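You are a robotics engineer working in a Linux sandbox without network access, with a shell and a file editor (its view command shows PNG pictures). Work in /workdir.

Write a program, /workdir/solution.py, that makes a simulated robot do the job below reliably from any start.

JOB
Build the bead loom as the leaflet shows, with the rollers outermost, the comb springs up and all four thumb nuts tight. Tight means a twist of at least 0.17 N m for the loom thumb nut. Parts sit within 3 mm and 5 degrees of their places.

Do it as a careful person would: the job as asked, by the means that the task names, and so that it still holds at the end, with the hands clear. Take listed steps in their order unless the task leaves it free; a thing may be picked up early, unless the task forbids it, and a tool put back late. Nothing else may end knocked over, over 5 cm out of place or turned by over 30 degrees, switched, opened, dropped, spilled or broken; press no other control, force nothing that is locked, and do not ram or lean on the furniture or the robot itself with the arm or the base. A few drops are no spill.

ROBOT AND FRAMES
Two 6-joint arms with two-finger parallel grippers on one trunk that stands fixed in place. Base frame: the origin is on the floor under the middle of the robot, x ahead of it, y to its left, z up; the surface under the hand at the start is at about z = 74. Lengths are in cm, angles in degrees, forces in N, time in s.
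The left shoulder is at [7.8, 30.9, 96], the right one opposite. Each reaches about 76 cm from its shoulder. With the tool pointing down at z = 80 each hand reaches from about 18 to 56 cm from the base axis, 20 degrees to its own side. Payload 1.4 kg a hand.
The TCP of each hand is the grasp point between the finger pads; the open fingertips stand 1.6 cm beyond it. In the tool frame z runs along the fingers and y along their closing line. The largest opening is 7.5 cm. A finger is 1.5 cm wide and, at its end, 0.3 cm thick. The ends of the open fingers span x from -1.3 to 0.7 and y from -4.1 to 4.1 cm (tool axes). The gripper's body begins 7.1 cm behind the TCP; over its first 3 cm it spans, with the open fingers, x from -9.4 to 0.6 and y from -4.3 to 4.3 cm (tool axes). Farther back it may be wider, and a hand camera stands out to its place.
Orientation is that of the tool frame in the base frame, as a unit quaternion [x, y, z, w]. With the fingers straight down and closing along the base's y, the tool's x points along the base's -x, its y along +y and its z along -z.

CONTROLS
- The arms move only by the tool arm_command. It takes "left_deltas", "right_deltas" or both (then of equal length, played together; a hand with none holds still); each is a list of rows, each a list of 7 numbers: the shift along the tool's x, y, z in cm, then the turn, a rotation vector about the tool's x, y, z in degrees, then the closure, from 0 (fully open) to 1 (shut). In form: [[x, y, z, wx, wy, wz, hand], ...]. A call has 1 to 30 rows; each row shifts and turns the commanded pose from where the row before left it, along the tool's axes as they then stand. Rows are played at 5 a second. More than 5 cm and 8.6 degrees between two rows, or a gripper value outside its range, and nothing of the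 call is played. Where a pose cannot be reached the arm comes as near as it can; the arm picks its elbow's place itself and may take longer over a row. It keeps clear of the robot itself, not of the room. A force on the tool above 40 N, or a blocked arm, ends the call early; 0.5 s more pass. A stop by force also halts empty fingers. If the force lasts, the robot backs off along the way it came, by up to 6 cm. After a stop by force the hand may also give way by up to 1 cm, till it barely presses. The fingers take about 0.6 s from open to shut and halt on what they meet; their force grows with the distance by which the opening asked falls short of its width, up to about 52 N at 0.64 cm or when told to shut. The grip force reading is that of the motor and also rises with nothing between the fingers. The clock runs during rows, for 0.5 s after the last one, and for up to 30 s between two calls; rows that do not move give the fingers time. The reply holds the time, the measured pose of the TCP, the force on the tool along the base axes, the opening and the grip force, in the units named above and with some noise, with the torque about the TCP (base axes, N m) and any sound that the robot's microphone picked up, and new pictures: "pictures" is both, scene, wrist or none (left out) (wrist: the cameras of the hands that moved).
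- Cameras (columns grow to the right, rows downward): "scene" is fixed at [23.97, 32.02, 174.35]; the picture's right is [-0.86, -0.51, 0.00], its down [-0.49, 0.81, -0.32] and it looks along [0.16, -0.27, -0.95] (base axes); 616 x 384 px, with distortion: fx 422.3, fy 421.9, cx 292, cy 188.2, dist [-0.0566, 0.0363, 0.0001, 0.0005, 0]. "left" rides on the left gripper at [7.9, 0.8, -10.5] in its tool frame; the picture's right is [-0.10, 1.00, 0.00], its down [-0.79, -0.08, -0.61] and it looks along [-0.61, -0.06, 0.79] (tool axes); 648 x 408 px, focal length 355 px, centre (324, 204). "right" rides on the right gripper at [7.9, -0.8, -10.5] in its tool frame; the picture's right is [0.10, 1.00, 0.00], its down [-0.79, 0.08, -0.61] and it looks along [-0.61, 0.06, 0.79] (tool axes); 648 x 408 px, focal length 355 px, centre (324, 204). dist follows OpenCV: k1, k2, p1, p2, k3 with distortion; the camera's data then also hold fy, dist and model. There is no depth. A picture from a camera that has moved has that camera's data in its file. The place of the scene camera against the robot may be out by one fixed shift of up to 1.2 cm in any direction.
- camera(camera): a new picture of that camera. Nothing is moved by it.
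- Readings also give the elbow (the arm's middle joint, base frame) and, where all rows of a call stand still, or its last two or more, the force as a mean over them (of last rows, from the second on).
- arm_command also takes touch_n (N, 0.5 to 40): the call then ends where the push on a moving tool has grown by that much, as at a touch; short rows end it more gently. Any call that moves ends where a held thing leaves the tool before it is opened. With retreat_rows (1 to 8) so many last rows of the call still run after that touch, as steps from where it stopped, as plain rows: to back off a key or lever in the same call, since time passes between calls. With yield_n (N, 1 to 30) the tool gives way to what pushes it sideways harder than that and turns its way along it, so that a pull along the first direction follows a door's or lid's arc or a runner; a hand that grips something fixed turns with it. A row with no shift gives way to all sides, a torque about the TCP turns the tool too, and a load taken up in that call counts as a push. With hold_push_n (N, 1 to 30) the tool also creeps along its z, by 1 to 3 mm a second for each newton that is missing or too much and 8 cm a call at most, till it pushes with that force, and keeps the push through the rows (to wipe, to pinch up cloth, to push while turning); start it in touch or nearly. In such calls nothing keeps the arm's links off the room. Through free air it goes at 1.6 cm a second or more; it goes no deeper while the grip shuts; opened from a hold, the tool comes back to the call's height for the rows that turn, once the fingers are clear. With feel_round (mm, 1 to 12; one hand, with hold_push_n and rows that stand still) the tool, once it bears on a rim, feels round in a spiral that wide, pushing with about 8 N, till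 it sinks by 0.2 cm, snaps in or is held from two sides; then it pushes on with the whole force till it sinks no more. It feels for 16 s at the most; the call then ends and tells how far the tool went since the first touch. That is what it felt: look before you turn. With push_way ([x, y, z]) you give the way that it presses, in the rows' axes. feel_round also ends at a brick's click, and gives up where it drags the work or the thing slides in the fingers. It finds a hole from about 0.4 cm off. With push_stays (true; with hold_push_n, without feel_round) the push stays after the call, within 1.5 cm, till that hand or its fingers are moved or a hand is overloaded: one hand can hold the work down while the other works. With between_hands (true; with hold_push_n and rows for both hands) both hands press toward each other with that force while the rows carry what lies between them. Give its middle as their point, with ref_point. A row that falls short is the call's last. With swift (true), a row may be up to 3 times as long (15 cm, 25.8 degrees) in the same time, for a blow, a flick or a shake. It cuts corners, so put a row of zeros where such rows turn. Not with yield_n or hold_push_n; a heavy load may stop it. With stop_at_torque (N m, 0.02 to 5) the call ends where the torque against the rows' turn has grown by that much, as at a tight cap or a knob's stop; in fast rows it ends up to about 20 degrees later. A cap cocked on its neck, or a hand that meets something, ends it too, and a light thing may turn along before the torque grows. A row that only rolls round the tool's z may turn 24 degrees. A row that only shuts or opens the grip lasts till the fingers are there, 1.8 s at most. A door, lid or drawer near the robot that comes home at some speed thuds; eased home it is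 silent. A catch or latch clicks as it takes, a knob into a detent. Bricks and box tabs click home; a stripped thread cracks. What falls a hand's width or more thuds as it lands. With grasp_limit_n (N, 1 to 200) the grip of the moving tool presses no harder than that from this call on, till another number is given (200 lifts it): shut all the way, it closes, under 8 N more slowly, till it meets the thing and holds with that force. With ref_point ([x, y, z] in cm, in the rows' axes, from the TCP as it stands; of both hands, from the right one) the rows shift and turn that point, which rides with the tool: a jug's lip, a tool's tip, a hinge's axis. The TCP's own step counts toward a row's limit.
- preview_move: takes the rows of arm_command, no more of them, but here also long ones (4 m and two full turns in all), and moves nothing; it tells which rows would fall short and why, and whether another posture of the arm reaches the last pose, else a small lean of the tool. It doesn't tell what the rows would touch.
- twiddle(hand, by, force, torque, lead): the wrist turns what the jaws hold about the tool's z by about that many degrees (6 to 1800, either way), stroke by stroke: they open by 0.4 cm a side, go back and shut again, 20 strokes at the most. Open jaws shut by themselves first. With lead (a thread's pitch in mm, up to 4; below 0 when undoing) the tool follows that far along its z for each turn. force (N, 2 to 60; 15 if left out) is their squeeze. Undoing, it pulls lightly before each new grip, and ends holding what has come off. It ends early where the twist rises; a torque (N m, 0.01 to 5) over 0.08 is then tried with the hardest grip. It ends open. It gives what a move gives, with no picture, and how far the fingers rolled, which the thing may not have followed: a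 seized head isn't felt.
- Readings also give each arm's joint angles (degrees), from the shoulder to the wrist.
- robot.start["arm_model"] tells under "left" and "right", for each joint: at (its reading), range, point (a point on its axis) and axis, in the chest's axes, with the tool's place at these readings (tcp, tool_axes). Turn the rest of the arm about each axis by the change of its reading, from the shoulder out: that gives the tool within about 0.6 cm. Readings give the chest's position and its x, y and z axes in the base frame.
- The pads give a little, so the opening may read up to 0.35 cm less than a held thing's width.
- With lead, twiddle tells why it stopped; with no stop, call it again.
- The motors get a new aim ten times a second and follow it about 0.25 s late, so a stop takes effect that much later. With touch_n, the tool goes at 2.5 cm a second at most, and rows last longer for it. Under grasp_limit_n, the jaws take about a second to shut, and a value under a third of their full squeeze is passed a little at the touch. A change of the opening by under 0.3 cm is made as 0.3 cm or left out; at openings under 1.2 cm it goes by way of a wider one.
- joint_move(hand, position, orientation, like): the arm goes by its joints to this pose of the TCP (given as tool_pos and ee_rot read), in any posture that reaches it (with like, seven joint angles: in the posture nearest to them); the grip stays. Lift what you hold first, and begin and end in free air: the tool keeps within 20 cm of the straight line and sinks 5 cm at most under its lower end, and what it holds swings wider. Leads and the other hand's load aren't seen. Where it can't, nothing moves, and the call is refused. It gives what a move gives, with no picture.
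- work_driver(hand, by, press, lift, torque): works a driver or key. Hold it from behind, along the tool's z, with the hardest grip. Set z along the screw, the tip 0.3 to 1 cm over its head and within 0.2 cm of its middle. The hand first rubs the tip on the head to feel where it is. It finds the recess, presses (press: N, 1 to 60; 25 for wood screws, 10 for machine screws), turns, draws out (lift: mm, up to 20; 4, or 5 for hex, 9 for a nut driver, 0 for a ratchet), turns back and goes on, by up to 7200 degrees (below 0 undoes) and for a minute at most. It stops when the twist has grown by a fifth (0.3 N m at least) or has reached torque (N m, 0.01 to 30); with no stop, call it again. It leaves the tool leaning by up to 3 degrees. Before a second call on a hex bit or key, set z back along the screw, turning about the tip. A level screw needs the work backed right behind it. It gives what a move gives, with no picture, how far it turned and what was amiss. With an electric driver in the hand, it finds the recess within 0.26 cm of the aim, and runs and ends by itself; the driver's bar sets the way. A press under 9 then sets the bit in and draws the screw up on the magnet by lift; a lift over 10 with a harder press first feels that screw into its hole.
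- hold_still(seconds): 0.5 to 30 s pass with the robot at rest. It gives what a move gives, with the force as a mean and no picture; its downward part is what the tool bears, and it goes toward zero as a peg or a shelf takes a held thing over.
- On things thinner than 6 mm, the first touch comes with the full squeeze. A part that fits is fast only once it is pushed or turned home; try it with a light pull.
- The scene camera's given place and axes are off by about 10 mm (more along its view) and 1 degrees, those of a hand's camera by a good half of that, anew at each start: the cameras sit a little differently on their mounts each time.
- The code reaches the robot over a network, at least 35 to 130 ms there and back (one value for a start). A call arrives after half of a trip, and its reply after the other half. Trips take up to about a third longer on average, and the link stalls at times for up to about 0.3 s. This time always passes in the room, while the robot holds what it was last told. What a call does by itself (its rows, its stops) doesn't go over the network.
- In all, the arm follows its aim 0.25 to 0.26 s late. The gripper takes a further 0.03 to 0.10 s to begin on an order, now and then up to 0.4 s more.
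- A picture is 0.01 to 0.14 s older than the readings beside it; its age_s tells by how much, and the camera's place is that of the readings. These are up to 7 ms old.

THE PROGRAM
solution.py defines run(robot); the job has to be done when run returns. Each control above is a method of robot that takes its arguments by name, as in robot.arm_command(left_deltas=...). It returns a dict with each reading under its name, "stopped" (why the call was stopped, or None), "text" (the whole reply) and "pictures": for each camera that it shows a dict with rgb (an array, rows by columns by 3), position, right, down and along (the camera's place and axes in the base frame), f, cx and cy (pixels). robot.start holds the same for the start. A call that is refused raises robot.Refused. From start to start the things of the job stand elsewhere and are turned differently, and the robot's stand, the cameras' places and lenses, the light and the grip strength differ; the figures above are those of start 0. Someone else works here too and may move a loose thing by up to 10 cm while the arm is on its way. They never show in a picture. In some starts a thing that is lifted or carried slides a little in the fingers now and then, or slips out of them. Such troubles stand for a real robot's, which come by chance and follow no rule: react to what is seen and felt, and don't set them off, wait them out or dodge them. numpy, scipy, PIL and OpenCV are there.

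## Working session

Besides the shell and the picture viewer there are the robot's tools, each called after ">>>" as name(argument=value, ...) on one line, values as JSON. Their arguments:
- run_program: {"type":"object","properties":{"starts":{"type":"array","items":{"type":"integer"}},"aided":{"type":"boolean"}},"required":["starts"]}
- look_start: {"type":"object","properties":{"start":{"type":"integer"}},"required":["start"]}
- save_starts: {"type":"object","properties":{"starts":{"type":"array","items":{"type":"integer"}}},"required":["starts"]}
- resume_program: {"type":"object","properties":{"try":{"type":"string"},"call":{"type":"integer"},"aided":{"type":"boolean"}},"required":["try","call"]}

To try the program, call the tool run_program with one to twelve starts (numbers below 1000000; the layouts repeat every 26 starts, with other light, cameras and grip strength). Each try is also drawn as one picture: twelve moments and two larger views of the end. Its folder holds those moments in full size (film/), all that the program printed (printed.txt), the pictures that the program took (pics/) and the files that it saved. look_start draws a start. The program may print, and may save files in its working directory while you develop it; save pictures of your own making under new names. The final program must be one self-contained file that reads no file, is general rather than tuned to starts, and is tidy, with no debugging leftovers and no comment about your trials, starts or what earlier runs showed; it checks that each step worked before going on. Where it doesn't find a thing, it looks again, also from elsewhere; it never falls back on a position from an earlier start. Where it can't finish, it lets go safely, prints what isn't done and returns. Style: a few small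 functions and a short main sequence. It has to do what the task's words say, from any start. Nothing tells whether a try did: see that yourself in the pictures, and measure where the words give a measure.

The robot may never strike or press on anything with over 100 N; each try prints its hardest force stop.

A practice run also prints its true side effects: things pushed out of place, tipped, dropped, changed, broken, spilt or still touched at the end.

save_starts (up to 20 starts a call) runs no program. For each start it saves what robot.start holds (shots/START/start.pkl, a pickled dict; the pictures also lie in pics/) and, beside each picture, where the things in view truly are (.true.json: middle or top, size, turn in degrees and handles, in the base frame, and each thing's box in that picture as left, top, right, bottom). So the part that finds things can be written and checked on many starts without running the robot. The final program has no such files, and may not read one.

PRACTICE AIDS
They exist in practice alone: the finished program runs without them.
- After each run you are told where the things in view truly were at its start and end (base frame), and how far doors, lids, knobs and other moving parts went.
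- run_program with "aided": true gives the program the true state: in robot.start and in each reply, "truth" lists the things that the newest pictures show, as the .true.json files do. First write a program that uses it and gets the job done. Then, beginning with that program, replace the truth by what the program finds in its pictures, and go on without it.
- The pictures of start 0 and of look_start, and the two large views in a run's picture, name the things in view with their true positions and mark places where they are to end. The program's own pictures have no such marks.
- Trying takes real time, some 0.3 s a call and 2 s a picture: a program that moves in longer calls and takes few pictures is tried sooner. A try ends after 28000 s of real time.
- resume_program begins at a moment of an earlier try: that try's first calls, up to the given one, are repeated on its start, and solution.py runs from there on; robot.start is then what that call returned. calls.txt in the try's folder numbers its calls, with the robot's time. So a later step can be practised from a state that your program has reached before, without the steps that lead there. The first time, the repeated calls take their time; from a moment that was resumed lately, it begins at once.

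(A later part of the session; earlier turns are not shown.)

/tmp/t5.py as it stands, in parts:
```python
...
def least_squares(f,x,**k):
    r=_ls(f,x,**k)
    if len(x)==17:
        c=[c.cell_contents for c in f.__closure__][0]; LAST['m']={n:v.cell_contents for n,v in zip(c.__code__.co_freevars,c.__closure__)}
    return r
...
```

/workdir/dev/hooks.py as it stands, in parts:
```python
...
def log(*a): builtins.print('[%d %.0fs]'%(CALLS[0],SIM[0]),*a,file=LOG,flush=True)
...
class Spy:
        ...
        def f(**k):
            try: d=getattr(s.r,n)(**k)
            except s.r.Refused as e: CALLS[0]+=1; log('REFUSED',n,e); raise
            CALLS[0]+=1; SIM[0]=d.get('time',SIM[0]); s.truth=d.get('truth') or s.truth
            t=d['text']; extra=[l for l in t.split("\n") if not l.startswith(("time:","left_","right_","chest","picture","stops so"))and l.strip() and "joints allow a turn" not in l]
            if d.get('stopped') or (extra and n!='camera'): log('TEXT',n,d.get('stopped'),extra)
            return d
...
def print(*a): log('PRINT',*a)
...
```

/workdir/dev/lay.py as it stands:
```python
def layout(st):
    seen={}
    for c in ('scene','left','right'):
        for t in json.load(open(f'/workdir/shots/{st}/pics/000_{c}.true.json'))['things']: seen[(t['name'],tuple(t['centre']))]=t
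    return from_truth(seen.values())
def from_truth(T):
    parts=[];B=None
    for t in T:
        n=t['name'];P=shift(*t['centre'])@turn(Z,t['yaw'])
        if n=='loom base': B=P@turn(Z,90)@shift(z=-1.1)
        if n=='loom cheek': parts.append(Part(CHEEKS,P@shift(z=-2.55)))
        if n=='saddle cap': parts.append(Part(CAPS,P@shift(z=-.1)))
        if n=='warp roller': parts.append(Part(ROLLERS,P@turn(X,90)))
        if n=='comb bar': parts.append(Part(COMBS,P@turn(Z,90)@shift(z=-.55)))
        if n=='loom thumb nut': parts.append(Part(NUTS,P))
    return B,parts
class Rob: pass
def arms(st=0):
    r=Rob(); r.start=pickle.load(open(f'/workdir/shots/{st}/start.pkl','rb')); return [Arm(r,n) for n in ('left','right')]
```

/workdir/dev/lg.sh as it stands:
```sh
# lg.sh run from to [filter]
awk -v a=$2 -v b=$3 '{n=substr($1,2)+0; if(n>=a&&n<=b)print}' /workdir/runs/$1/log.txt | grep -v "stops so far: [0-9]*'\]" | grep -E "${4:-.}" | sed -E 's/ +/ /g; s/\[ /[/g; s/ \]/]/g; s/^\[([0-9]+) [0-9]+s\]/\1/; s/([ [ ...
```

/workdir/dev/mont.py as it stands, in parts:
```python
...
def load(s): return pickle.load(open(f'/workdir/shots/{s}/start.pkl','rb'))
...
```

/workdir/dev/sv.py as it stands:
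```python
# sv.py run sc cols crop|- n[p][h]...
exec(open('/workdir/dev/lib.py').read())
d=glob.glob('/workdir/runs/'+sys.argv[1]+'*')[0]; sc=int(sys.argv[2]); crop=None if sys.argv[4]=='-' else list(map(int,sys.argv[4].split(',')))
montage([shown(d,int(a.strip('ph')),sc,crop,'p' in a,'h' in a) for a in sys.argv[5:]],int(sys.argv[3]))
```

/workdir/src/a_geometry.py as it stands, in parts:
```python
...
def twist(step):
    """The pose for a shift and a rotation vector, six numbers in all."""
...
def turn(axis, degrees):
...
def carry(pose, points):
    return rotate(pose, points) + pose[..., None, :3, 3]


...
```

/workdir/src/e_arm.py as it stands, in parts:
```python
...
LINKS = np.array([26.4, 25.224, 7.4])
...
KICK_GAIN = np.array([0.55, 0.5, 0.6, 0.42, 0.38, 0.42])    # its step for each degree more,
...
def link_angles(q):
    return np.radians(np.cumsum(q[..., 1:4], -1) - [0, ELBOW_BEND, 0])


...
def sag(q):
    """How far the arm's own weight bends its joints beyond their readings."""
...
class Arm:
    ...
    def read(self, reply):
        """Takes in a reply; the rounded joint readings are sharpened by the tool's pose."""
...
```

View /workdir/runs/018_start0/film.png

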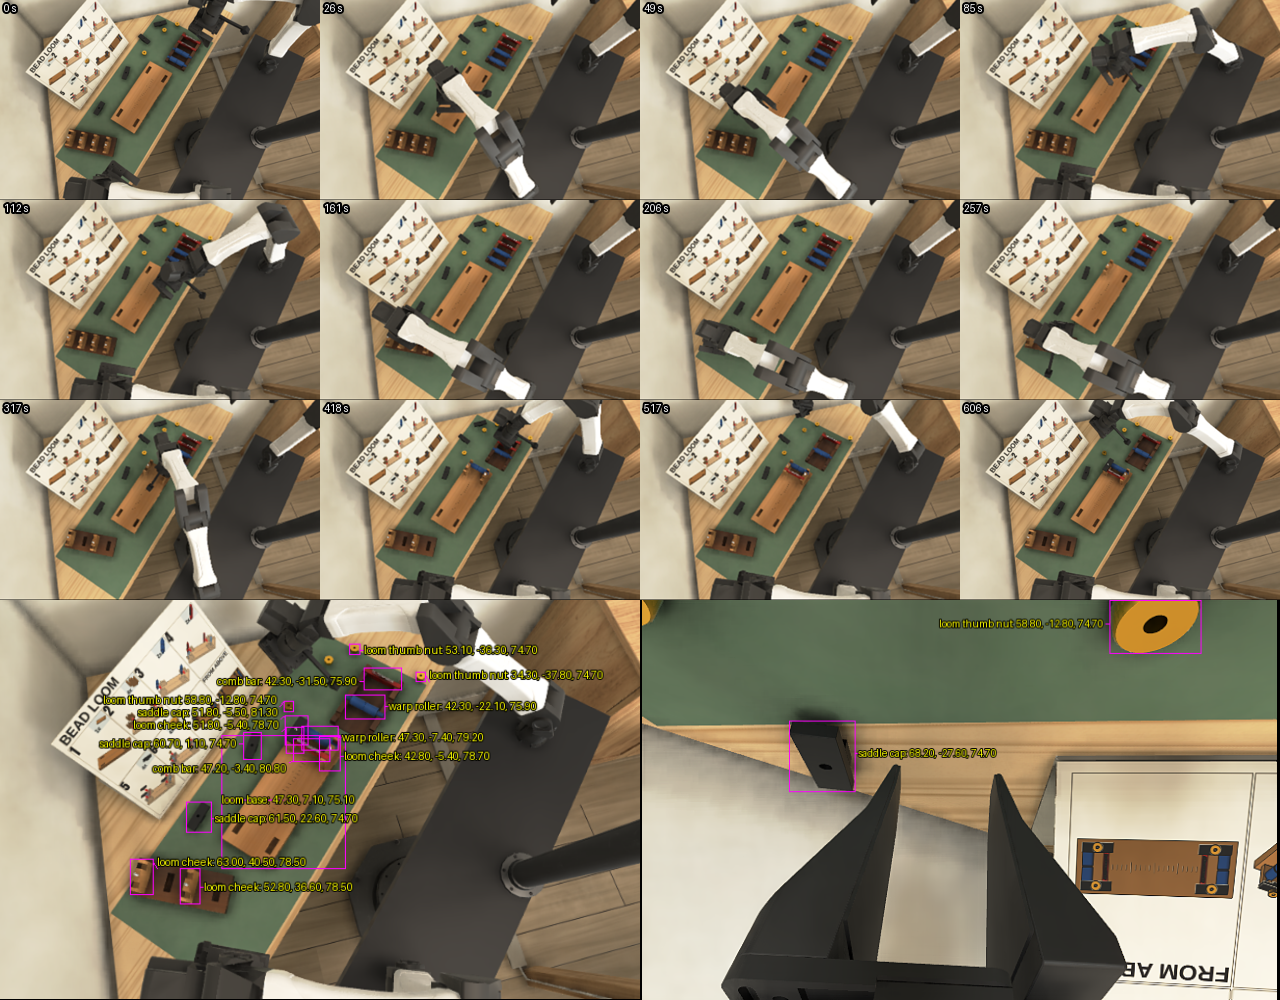

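```bash
cd /workdir && cat > /tmp/t.py <<'E'
exec(open('/workdir/dev/lib.py').read()); exec(open('/workdir/dev/lay.py').read())
import re
def joints(arm,q):
    e=arm.errors; F=arm.shoulder@twist(np.r_[e[6:11],0]); q=q+sag(q)+e[:6]; L=link_angles(q)
    return carry(F@turn(Z,q[0]),np.c_[2+np.cumsum(np.sin(L)*LINKS),np.zeros(3),np.cumsum(np.cos(L)*LINKS)])
for d in sorted(glob.glob('runs/018*')+glob.glob('runs/017*')):
    S=pickle.load(open(sorted(glob.glob(d+'/state*'))[1],'rb')); A=arms(); room=S['fixed']['room']; L=open(d+'/log.txt').read()
    hit={int(n):f for n,f in re.findall(r'\[(\d+) \d+s\] TEXT.*leant on something, up to (\d+)',L)}
    for a,v in zip(A,S['arms']): a.errors=v['errors']
    R=[]
    for p in pickle.load(open(d+'/plays.pkl','rb')):
        if p[0]<50: continue
        a=A[p[1]=='right']; J=carry(inv(room),joints(a,p[5])); w=(61.66-J[:,0]-abs(J[:,1]))/1.414; R.append((w[1],w[2],p[0]))
        if p[0] in hit or (d.endswith('018_start0') and p[0] in (258,259,260,262,275,276,278,280,281,282,283,285,286)): print(p[0],w,hit.get(p[0],''),end=' | ')
    R=np.array(R); print('\n',d,'min',R[R[:,0].argmin()],R[R[:,1].argmin()],len(hit))
E
python3 /tmp/t.py | sed -E 's/ +/ /g; s/([ [-])0\./\1./g'; python3 dev/sv.py 018_start4 1 3 - 129 130 131 132 133 134 2>&1 | tail -1;  W=150 bash dev/lg.sh 018_start4 543 557
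```

```text
 runs/017_start0 min [ 17.03 16.97 147. ] [ 18.34 14.8 461. ] 0

 runs/017_start16 min [ 9.28 9.56 1083. ] [ 9.28 9.56 1083. ] 0

 runs/017_start19 min [16.23 15.54 57. ] [16.23 15.54 57. ] 0

 runs/017_start4 min [ 21.5 21.48 133. ] [22.36 21.29 63. ] 0
258 [27.18 7.6 5.87] | 260 [27.12 7.49 5.75] | 261 [27.14 7.7 5.79] 10 | 262 [27.12 7.66 5.74] | 263 [27.14 7.74 5.8 ] 9 | 265 [26.81 7.45 5.68] 15 | 267 [27.15 7.53 5.87] 12 | 269 [26.75 7.18 5.89] 5 | 275 [27.11 7.55 5.78] | 276 [27.12 7.56 5.79] | 277 [27.09 7.68 5.8 ] 6 | 278 [27.09 7.68 5.79] | 279 [26.95 7.61 5.72] 13 | 280 [26.95 7.63 5.74] | 281 [26.85 7.68 5.76] | 282 [26.72 7.61 5.78] | 283 [26.73 7.62 5.78] | 284 [26.73 7.62 5.79] 9 | 285 [26.9 7.61 5.88] | 288 [26.94 7.34 5.87] 16 | 
 runs/018_start0 min [ 7.17 5.89 270. ] [ 7.45 5.68 265. ] 9

 runs/018_start19 min [ 7.39 5.48 1161. ] [ 7.45 5.39 1160. ] 0

 runs/018_start2 min [ 15.03 15.04 132. ] [ 15.03 15.04 132. ] 0

 runs/018_start4 min [ 11.75 12.57 372. ] [ 11.75 12.57 372. ] 0
FileNotFoundError: [Errno 2] No such file or directory: '/workdir/runs/018_start4/v129.pkl'
543 v119 FRAME n231 e0.97 c0.97 at [50.79 2.34 73.97] d [-. .09 -.03] [.13 .09 -.17]
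543 v119 CAP n67 e0.99 c0.97 at [55.5 14.73 81.15] d [. -.02 .01] [-.2 -.15 .13]
543 CHECKPOINT put real 1161 cpu 65
543 PLAN_NEXT
543 plan cap left seat 3 cost 2.5 w 2.3 pick [60.99 22.23 75.93] [.34 .5 -.79] put z [-.01 -.61 -.79]
543 TAKE
546 v120 CAP n0 e0.00 c0.00 at [61.44 22.88 74.6] d [. . .] [. -. .]
546 v120 CAP n0 e0.00 c0.00 at [61.44 22.88 74.6] d [. . .] [. -. .]
546 TROUBLE in take the cap is not where it was
546 PRINT cap: the cap is not where it was
546 CHECKPOINT trouble real 1167 cpu 65
546 RECOVER
551 v121 FRAME n341 e0.96 c1.00 at [50.82 2.38 74.06] d [.03 .04 .06] [.02 .02 .14]
553 v122 patch CAP 1936 n93 e1.00 c0.98 [61.58 23.14 74.59 -.01 -.07 -124.62]
553 PLAN_NEXT
553 plan cap left seat 3 cost 3.1 w 2.3 pick [61.13 22.49 75.92] [.35 .5 -.79] put z [-.01 -.61 -.79]
553 TAKE
556 v123 CAP n0 e0.00 c0.00 at [61.58 23.14 74.59] d [. . .] [-. -. -.]
556 v123 CAP n0 e0.00 c0.00 at [61.58 23.14 74.59] d [. . .] [-. -. -.]
556 TROUBLE in take the cap is not where it was
556 PRINT cap: the cap is not where it was
556 CHECKPOINT trouble real 1184 cpu 66
556 RECOVER
```

```bash
cd /workdir && python3 dev/sv.py 018_start4 1 3 - 120 122 64 65 70 71;  W=140 bash dev/lg.sh 018_start4 272 313 | grep -v "^[0-9]* *\(sink\|rest\)"
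```

```text
272 press h .79 xy [-.06 -.01] [.37 1.3 .05] F [1.6 1.3 4.4]
273 press h .65 xy [.03 -.04] [.32 .68 -.02] F [-.7 -.5 5.4]
274 press h .63 xy [.04 -.03] [.41 .57 -.03] F [-.6 -1.8 4.]
275 press h .36 xy [.02 -.03] [.26 .25 .23] F [-2.1 -2. 8.8]
276 press h .33 xy [-.03 -.01] [.16 .27 .33] F [-2. -1.4 9.6]
278 v68 ROLLER n118 e0.08 c0.49 at [51.23 16.7 79.94] d [. -. .] [. . .]
278 v68 ROLLER n115 e0.19 c0.48 at [51.23 16.68 80.] d [. -.02 .07] [. .01 .06]
278 v68 ROLLER n106 e0.34 c0.46 at [51.12 16.67 80.01] d [-.1 -.03 .07] [-.07 -2.47 -.21]
278 v68 ROLLER n118 e0.33 c0.48 at [51.16 16.92 79.19] d [-.06 .22 -.74] [.38 13.86 3.71]
278 v68 FRAME n101 e0.58 c1.00 at [50.85 2.23 74.28] d [.08 .01 .28] [-.29 -.07 -.36]
280 v69 ROLLER n104 e0.30 c0.92 at [51.38 16.97 81.93] d [. -.02 .02] [. .03 .08]
280 v69 ROLLER n113 e0.59 c0.93 at [51.39 16.97 81.98] d [.01 -.02 .07] [-. -.02 .05]
280 v69 ROLLER n105 e0.57 c0.93 at [51.39 16.96 82.01] d [.01 -.03 .1] [-.02 -.59 .07]
280 v69 ROLLER n119 e0.73 c0.93 at [51.45 16.98 82.05] d [.06 -.01 .14] [-.01 -1.23 .45]
280 v69 FRAME n134 e0.37 c1.00 at [50.69 2.34 74.07] d [-.16 .1 .07] [-.06 .03 -.84]
280 v69 FRAME n139 e0.42 c1.00 at [50.28 2.41 74.21] d [-.57 .17 .21] [.17 .2 -1.78]
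280 v69 FRAME n136 e0.41 c1.00 at [50.31 2.4 74.2] d [-.53 .16 .2] [.24 .22 -1.63]
280 TROUBLE in put the loom is not where it was
280 PRINT roller: the loom is not where it was
280 CHECKPOINT trouble real 616 cpu 50
280 RECOVER
284 v70 FRAME n343 e0.90 c0.77 at [50.72 2.24 74.05] d [-.13 .01 .05] [.04 .12 .48]
284 SET_DOWN
286 v71 ROLLER n119 e0.74 c0.96 at [51.04 6.15 79.48] d [-. . .] [. -.01 .01]
286 v71 ROLLER n119 e0.74 c0.96 at [51.02 6.14 79.48] d [-.02 -.01 .01] [.02 -.03 .05]
286 v71 ROLLER n119 e0.73 c0.96 at [51. 6.13 79.48] d [-.04 -.02 .01] [.04 -.07 .07]
286 v71 ROLLER n119 e0.74 c0.96 at [50.97 6.12 79.49] d [-.07 -.03 .01] [.06 -.12 .15]
289 settle in 2 miss [.49 -.54 .04 -.09 -.09 -.25]
289 LOWER off [.05 .24 .59] [.18 .19 .31]
289 pulse h .59 xy [.05 .24] [.18 .19 .31] F [.1 -.4 -.4]
291 press h -.35 xy [-.17 -.] [-.42 .89 .34] F [-.4 . 2.6]
292 press h -.34 xy [-.16 .03] [-.34 .84 .36] F [-.4 -.5 2.3]
292 LET_GO
296 PLAN_NEXT
296 plan roller left seat 1 cost 1.0 w 2.4 pick [50.6 6.16 78.26] [.1 .06 -.99] put z [.13 -. -.99]
296 TAKE
300 v72 ROLLER n131 e0.79 c0.99 at [51.01 6.57 77.23] d [.3 .34 .11] [.07 -.13 -.58]
300 v72 ROLLER n129 e0.96 c0.98 at [50.9 6.5 77.53] d [.19 .27 .41] [-1.05 1.64 -.7]
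302 v73 ROLLER n129 e0.91 c0.98 at [50.87 6.37 77.54] d [-.04 -.12 .01] [. .02 -.21]
303 settle in 1 miss [-.14 -.07 .15 .06 .11 -.07]
308 settle in 4 miss [-1.97 2.42 -3.77 .81 1. .12]
308 TROUBLE in take the fingers do not get round the roller
308 PRINT roller: the fingers do not get round the roller
308 CHECKPOINT trouble real 677 cpu 52
308 RECOVER
313 v74 FRAME n434 e0.95 c0.98 at [50.75 2.26 74.03] d [.03 .01 .03] [-.04 -.01 .04]
313 PLAN_NEXT
313 plan roller left seat 1 cost .8 w 2.4 pick [50.68 6.27 78.66] [.19 .1 -.98] put z [.26 -. -.97]
313 TAKE
```

View /workdir/view/a.png

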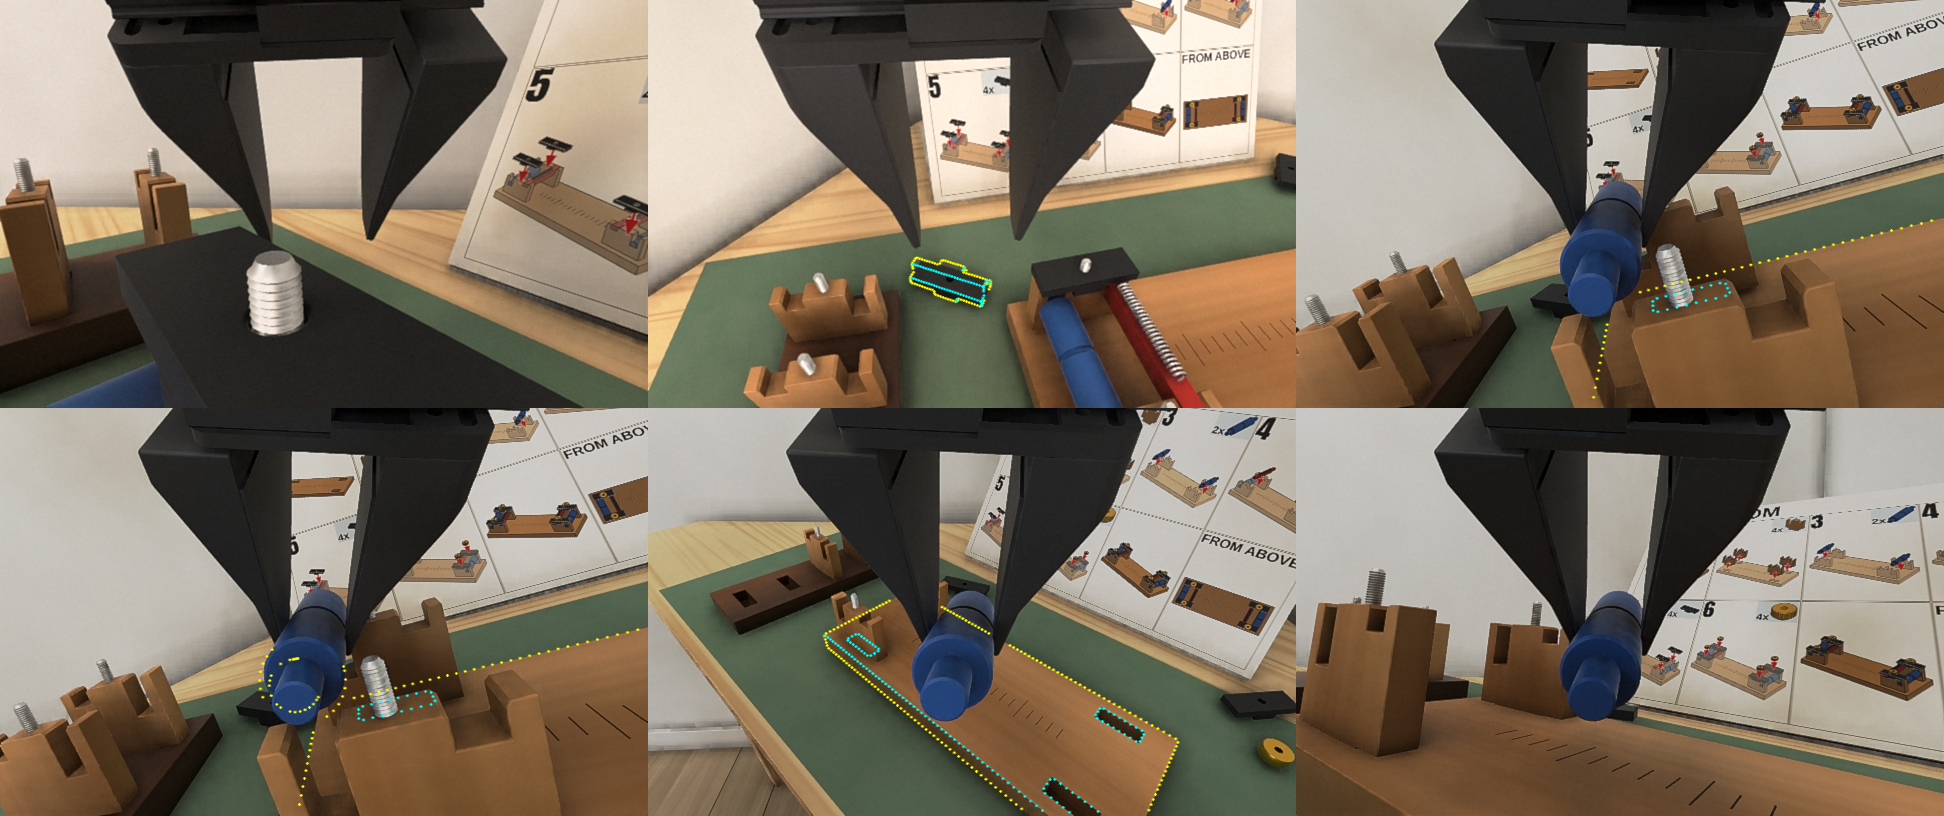

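```bash
cd /workdir && cat > /tmp/t.py <<'E'
exec(open('/workdir/dev/lib.py').read())
P=pickle.load(open('runs/018_start4/plays.pkl','rb'))
for p in P:
    if 303<=p[0]<=308: print(p[0],p[8],len(p[4]),'kick',p[4][0]-p[3],'moved',p[5]-p[3],'F',np.array(p[7]),p[9]['left_tool_pos'])
E
python3 /tmp/t.py | sed -E 's/ +/ /g; s/([ [-])0\./\1./g'; W=125 bash dev/lg.sh 018_start4 138 214 'LOWER|bear|CHEEK|settle' | awk '!(/CHEEK/ && n++%3)' | head -50;  W=125 bash dev/lg.sh 018_start4 455 543 'LOWER|bear|press|settle' | head -50
```

```text
303 pulse 2 kick [ .97 4.25 -.07 -2.27 .49 1. ] moved [ .15 .87 .08 -.59 -.07 .14] F [ 3.3 -1. -.1] [50.84, 7.1, 80.87]
304 follow 9 kick [-.1 1.1 .74 -1.05 -.11 -.04] moved [-.1 .51 3.58 -3.83 -.14 -.01] F [-2. . .3] [50.6, 7.07, 78.87]
305 pulse 2 kick [ .19 2.95 -.06 -2.04 -1.92 -1.6 ] moved [ .06 .19 .74 -1.06 .11 -.13] F [ 1.7 -.8 .5] [50.65, 7.15, 78.38]
306 pulse 2 kick [ .03 -3.65 -.03 2.57 1.76 1.03] moved [-.19 -.09 .39 -.41 .22 .34] F [ 3.5 -1.6 -.2] [50.63, 7.03, 78.28]
307 pulse 2 kick [ .99 -4.15 -.04 3.06 .49 -1.63] moved [ .18 -.11 .32 .72 -.06 -.24] F [-2. 1.9 -1.2] [50.29, 7.35, 78.26]
308 pulse 2 kick [ .14 -3.97 -2.75 -1.95 -2.55 .41] moved [ .02 -.91 -.53 -1.14 -.63 -.02] F [ .9 -1.2 .8] [51.15, 6.78, 79.26]
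138 v41 CHEEK n106 e0.77 c0.95 at [47.09 32.85 77.97] d [. .04 .] [.06 .08 -.02]
140 v42 CHEEK n108 e0.71 c0.90 at [46.36 14.57 79.34] d [-.01 -.01 .] [.02 .01 .09]
140 v42 CHEEK n102 e0.78 c0.96 at [46.4 14.64 79.04] d [.03 .05 -.3] [1.87 -.43 .41]
142 v43 CHEEK n102 e0.83 c0.98 at [46.5 14.67 78.43] d [.01 -.02 -.02] [-.12 -.01 .09]
146 settle in 4 miss [.3 .85 .1 -.18 .3 .16]
147 v44 CHEEK n107 e0.79 c0.99 at [46.57 14.67 78.04] d [-. . .] [-.02 .12 .06]
147 settle in 0 miss [.56 .57 .12 -.17 .23 .15]
147 LOWER off [.13 -.11 1.82] [.19 -.25 -.1]
149 bear h 1.44 xy [.05 .03] [.41 .13 .02] F [-.7 -.8 5.1]
150 bear h 1.35 xy [-.06 -.16] [.3 .28 -.1] F [-.8 .5 8.8]
152 v45 CHEEK n106 e0.82 c0.97 at [46.43 14.67 77.73] d [-. -. -.] [-.01 .03 .02]
152 v45 CHEEK n102 e0.82 c0.97 at [46.44 14.65 77.72] d [.01 -.02 -.01] [-.12 -.08 .12]
154 v46 CHEEK n106 e0.80 c0.98 at [46.51 14.88 77.74] d [-. -.02 -.01] [-.15 .07 .07]
162 settle in 8 miss [-1.3 -2.09 -.12 -.4 .49 -.65]
163 v47 CHEEK n106 e0.79 c0.97 at [46.69 14.83 78.08] d [. . .] [-.03 .03 .02]
164 settle in 1 miss [-.22 -.24 .17 .16 .2 -.46]
166 v48 CHEEK n106 e0.79 c0.96 at [46.59 14.62 78.01] d [-. -. -.] [-.01 . .02]
166 v48 CHEEK n102 e0.80 c0.96 at [46.6 14.61 78.] d [.01 -.01 -.01] [-.07 -.16 .09]
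170 settle in 4 miss [-.03 . -.06 -.22 .33 .2]
171 v49 CHEEK n102 e0.79 c0.95 at [46.65 14.7 78.08] d [.01 -.01 -.01] [-.07 -.15 .04]
173 settle in 2 miss [-.01 -.66 .17 .26 .06 .2]
174 v50 CHEEK n102 e0.80 c0.99 at [46.63 14.66 78.06] d [.01 -. -.] [-.01 -.13 .03]
174 LOWER off [.14 -.23 1.83] [-.24 -.08 -.17]
176 bear h 1.43 xy [.01 -.17] [-.03 .31 .01] F [.5 .4 3.6]
177 bear h 1.32 xy [-.08 -.34] [-.13 .48 -.26] F [.1 .3 7.9]
178 v51 CHEEK n106 e0.80 c0.97 at [46.44 14.61 77.71] d [-. -. -.] [-.01 . .01]
178 v51 CHEEK n106 e0.79 c0.97 at [46.44 14.59 77.7] d [-.01 -.03 -.02] [-.16 .05 .01]
181 v52 CHEEK n102 e0.81 c0.99 at [46.5 14.7 77.76] d [.01 -.01 -.01] [-.07 -.15 .02]
189 settle in 8 miss [.32 .67 -.04 -.56 .3 .17]
190 v53 CHEEK n102 e0.79 c0.99 at [46.61 14.82 78.07] d [.01 -. -.] [-. -.15 -.01]
192 settle in 2 miss [.32 .45 .1 -. .05 .29]
193 v54 CHEEK n106 e0.79 c0.96 at [46.57 14.69 78.03] d [. -. -.] [-. .01 .]
193 v54 CHEEK n102 e0.81 c0.96 at [46.58 14.69 78.03] d [.01 -. -.] [. -.17 .04]
195 settle in 2 miss [.17 -.78 -.1 -.43 .25 .25]
197 v55 CHEEK n106 e0.77 c0.96 at [46.63 14.91 78.07] d [-. -.01 -.] [-.03 . .01]
198 settle in 1 miss [.35 .43 .03 -.31 .19 .34]
199 v56 CHEEK n106 e0.77 c0.96 at [46.64 14.9 78.05] d [. -. -.01] [-.02 .01 .02]
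199 LOWER off [.18 .03 1.85] [.32 -.22 -.18]
208 v57 CHEEK n108 e0.76 c0.98 at [46.45 14.87 76.34] d [-. -. -.] [.03 -.01 .01]
208 v57 CHEEK n102 e0.76 c0.98 at [46.45 14.86 76.32] d [.01 -.01 -.01] [.14 -.16 .06]
463 settle in 4 miss [.58 .39 -.06 .71 .15 -.31]
465 settle in 1 miss [-.42 -.65 .86 .11 .24 -.27]
466 settle in 0 miss [-.17 -.22 .68 .14 .27 -.19]
466 LOWER off [.08 .01 1.8] [-.17 -.33 .15]
468 bear h 1.55 xy [.07 .07] [.12 -.19 .22] F [-1. -.1 .5]
469 bear h 1.46 xy [.07 .15] [.18 -.12 .24] F [-1.1 .7 3.3]
470 bear h 1.23 xy [.11 .29] [.63 -.04 .36] F [-.8 -.5 7.9]
471 bear h 1.22 xy [.08 .23] [.64 -.02 .26] F [-1.5 .3 8.6]
480 settle in 5 miss [.14 .22 .31 .92 .7 -.25]
486 settle in 5 miss [-.51 -.2 -.43 -.22 .99 -.33]
496 settle in 8 miss [3.58 1.8 -1.65 .27 1.27 -.25]
505 settle in 8 miss [.31 -2.33 .15 .21 1.04 -.73]
507 LOWER off [.09 .1 1.9] [-.21 -1.2 .54]
509 bear h 1.51 xy [.07 .23] [.01 -.89 .65] F [-.8 -.7 .6]
510 bear h 1.48 xy [.03 .14] [-.01 -.84 .54] F [-2.2 .1 2.8]
511 bear h 1.27 xy [.06 .29] [.39 -.77 .65] F [1.1 .3 7.4]
512 bear h 1.23 xy [. .23] [.4 -.71 .53] F [-2.6 .2 8.6]
517 settle in 2 miss [-.94 .12 -.04 .15 .89 -.32]
526 settle in 8 miss [.51 .8 .14 .15 .59 -.43]
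528 settle in 0 miss [.26 .73 .13 .13 .62 -.4]
528 LOWER off [.01 -.15 1.92] [-.16 -.75 .31]
530 bear h 1.42 xy [-.05 -.07] [-.13 -.25 .46] F [-.5 .4 1.2]
531 bear h 1.10 xy [-.13 -.01] [.13 .04 .36] F [-1. -.3 1.]
532 press h .28 xy [-.19 -.09] [.31 .47 .31] F [-1.2 -.2 .3]
533 press h .12 xy [-.02 -.09] [.29 .11 .32] F [1.2 . 3.]
534 press h .11 xy [-.01 -.1] [.26 .05 .31] F [.3 -.4 2.5]
535 press h -.15 xy [-.01 .] [.14 .08 .37] F [1.1 .8 7.6]
536 press h -.15 xy [-.01 -.01] [.11 .07 .36] F [.8 .4 8.3]
```

```bash
cd /workdir && cat > /tmp/t.py <<'E'
exec(open('/workdir/dev/lib.py').read())
R=[[] for _ in range(6)]; K=[[] for _ in range(6)]
for di,d in enumerate(sorted(glob.glob('runs/018*')+glob.glob('runs/017*'))):
  for p in pickle.load(open(d+'/plays.pkl','rb')):
    c=p[4]; g=sag(p[5])/[1,.41,-.12,.44,-.24,1]
    if p[8]=='follow' and len(c)>6 and not p[9]['stopped']:
        for j in range(6):
            dj=np.diff(c[-6:-2,j])
            if (abs(dj)>.15).all() and abs(np.sign(dj).sum())==3: R[j].append((np.sign(dj[0]),g[j],c[-1,j]-p[5][j],di*2+(p[1]=='left')))
    if p[8]=='pulse' and not(d[-6:] in('start2','tart19') and p[0]>395):
        for j in range(6):
            k=c[0,j]-p[3][j]; m=p[5][j]-p[3][j]
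            if abs(k)>.9 and m*np.sign(k)>.08: K[j].append((np.sign(k),g[j],k-m/KICK_GAIN[j],di*2+(p[1]=='left')))
def rob(A,y):
    return least_squares(lambda x:A@x-y,np.zeros(A.shape[1]),loss='cauchy',f_scale=.2)
for name,D in(('lag',R),('kick',K)):
  for j in range(6):
    s,g,l,w=np.array(D[j]).T; f=rob(np.c_[s,s*abs(g),np.ones(len(s)),g],l); f0=rob(np.c_[s,np.ones(len(s))],l)
    per=[np.median((f.fun*-s)[w==k]) for k in set(w) if (w==k).sum()>5]
    print(name,j+1,len(s),'g',np.percentile(g,[10,90]),'fric,fric*g,off,off*g',f.x,'mad %.2f vs %.2f'%(np.median(abs(f.fun)),np.median(abs(f0.fun))),'per arm sd %.2f'%np.std(per))
E
python3 /tmp/t.py | sed -E 's/ +/ /g; s/([ [-])0\./\1./g'
```

```text
lag 1 10 g [. .] fric,fric*g,off,off*g [ .51 . -.01 . ] mad .07 vs .07 per arm sd nan
lag 2 354 g [.95 1.68] fric,fric*g,off,off*g [ .6 .81 .03 -.28] mad .15 vs .20 per arm sd .06
lag 3 359 g [.86 1.26] fric,fric*g,off,off*g [ .47 .59 -.29 .02] mad .22 vs .24 per arm sd .07
lag 4 395 g [.04 1.25] fric,fric*g,off,off*g [ 1.04 .18 .09 -.08] mad .21 vs .23 per arm sd .11
lag 5 21 g [-.34 .52] fric,fric*g,off,off*g [ 1.08 -.07 -.02 .09] mad .14 vs .12 per arm sd nan
lag 6 18 g [. .] fric,fric*g,off,off*g [ .8 -. .04 . ] mad .15 vs .15 per arm sd nan
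kick 1 203 g [. .] fric,fric*g,off,off*g [ 1.57 -5.95 -.74 . ] mad .34 vs .40 per arm sd .45
kick 2 686 g [1.06 1.72] fric,fric*g,off,off*g [ .16 1.66 -.55 .12] mad .39 vs .50 per arm sd .23
kick 3 77 g [.88 1.39] fric,fric*g,off,off*g [-1.17 2.42 -.26 -.39] mad .57 vs .51 per arm sd .44
kick 4 852 g [-.04 1.26] fric,fric*g,off,off*g [ 1.47 -.25 .55 -.38] mad .41 vs .41 per arm sd .15
kick 5 896 g [-.33 .43] fric,fric*g,off,off*g [ 1.5 -.15 -.37 -.28] mad .20 vs .21 per arm sd .18
kick 6 684 g [. .] fric,fric*g,off,off*g [ 1.13 -. -.21 . ] mad .26 vs .26 per arm sd .17
numpy/_core/_methods.py:222: RuntimeWarning: Degrees of freedom <= 0 for slice
  ret = _var(a, axis=axis, dtype=dtype, out=out, ddof=ddof,
numpy/_core/_methods.py:180: RuntimeWarning: invalid value encountered in divide
  arrmean = um.true_divide(arrmean, div, out=arrmean,
numpy/_core/_methods.py:214: RuntimeWarning: invalid value encountered in scalar divide
  ret = ret.dtype.type(ret / rcount)
```

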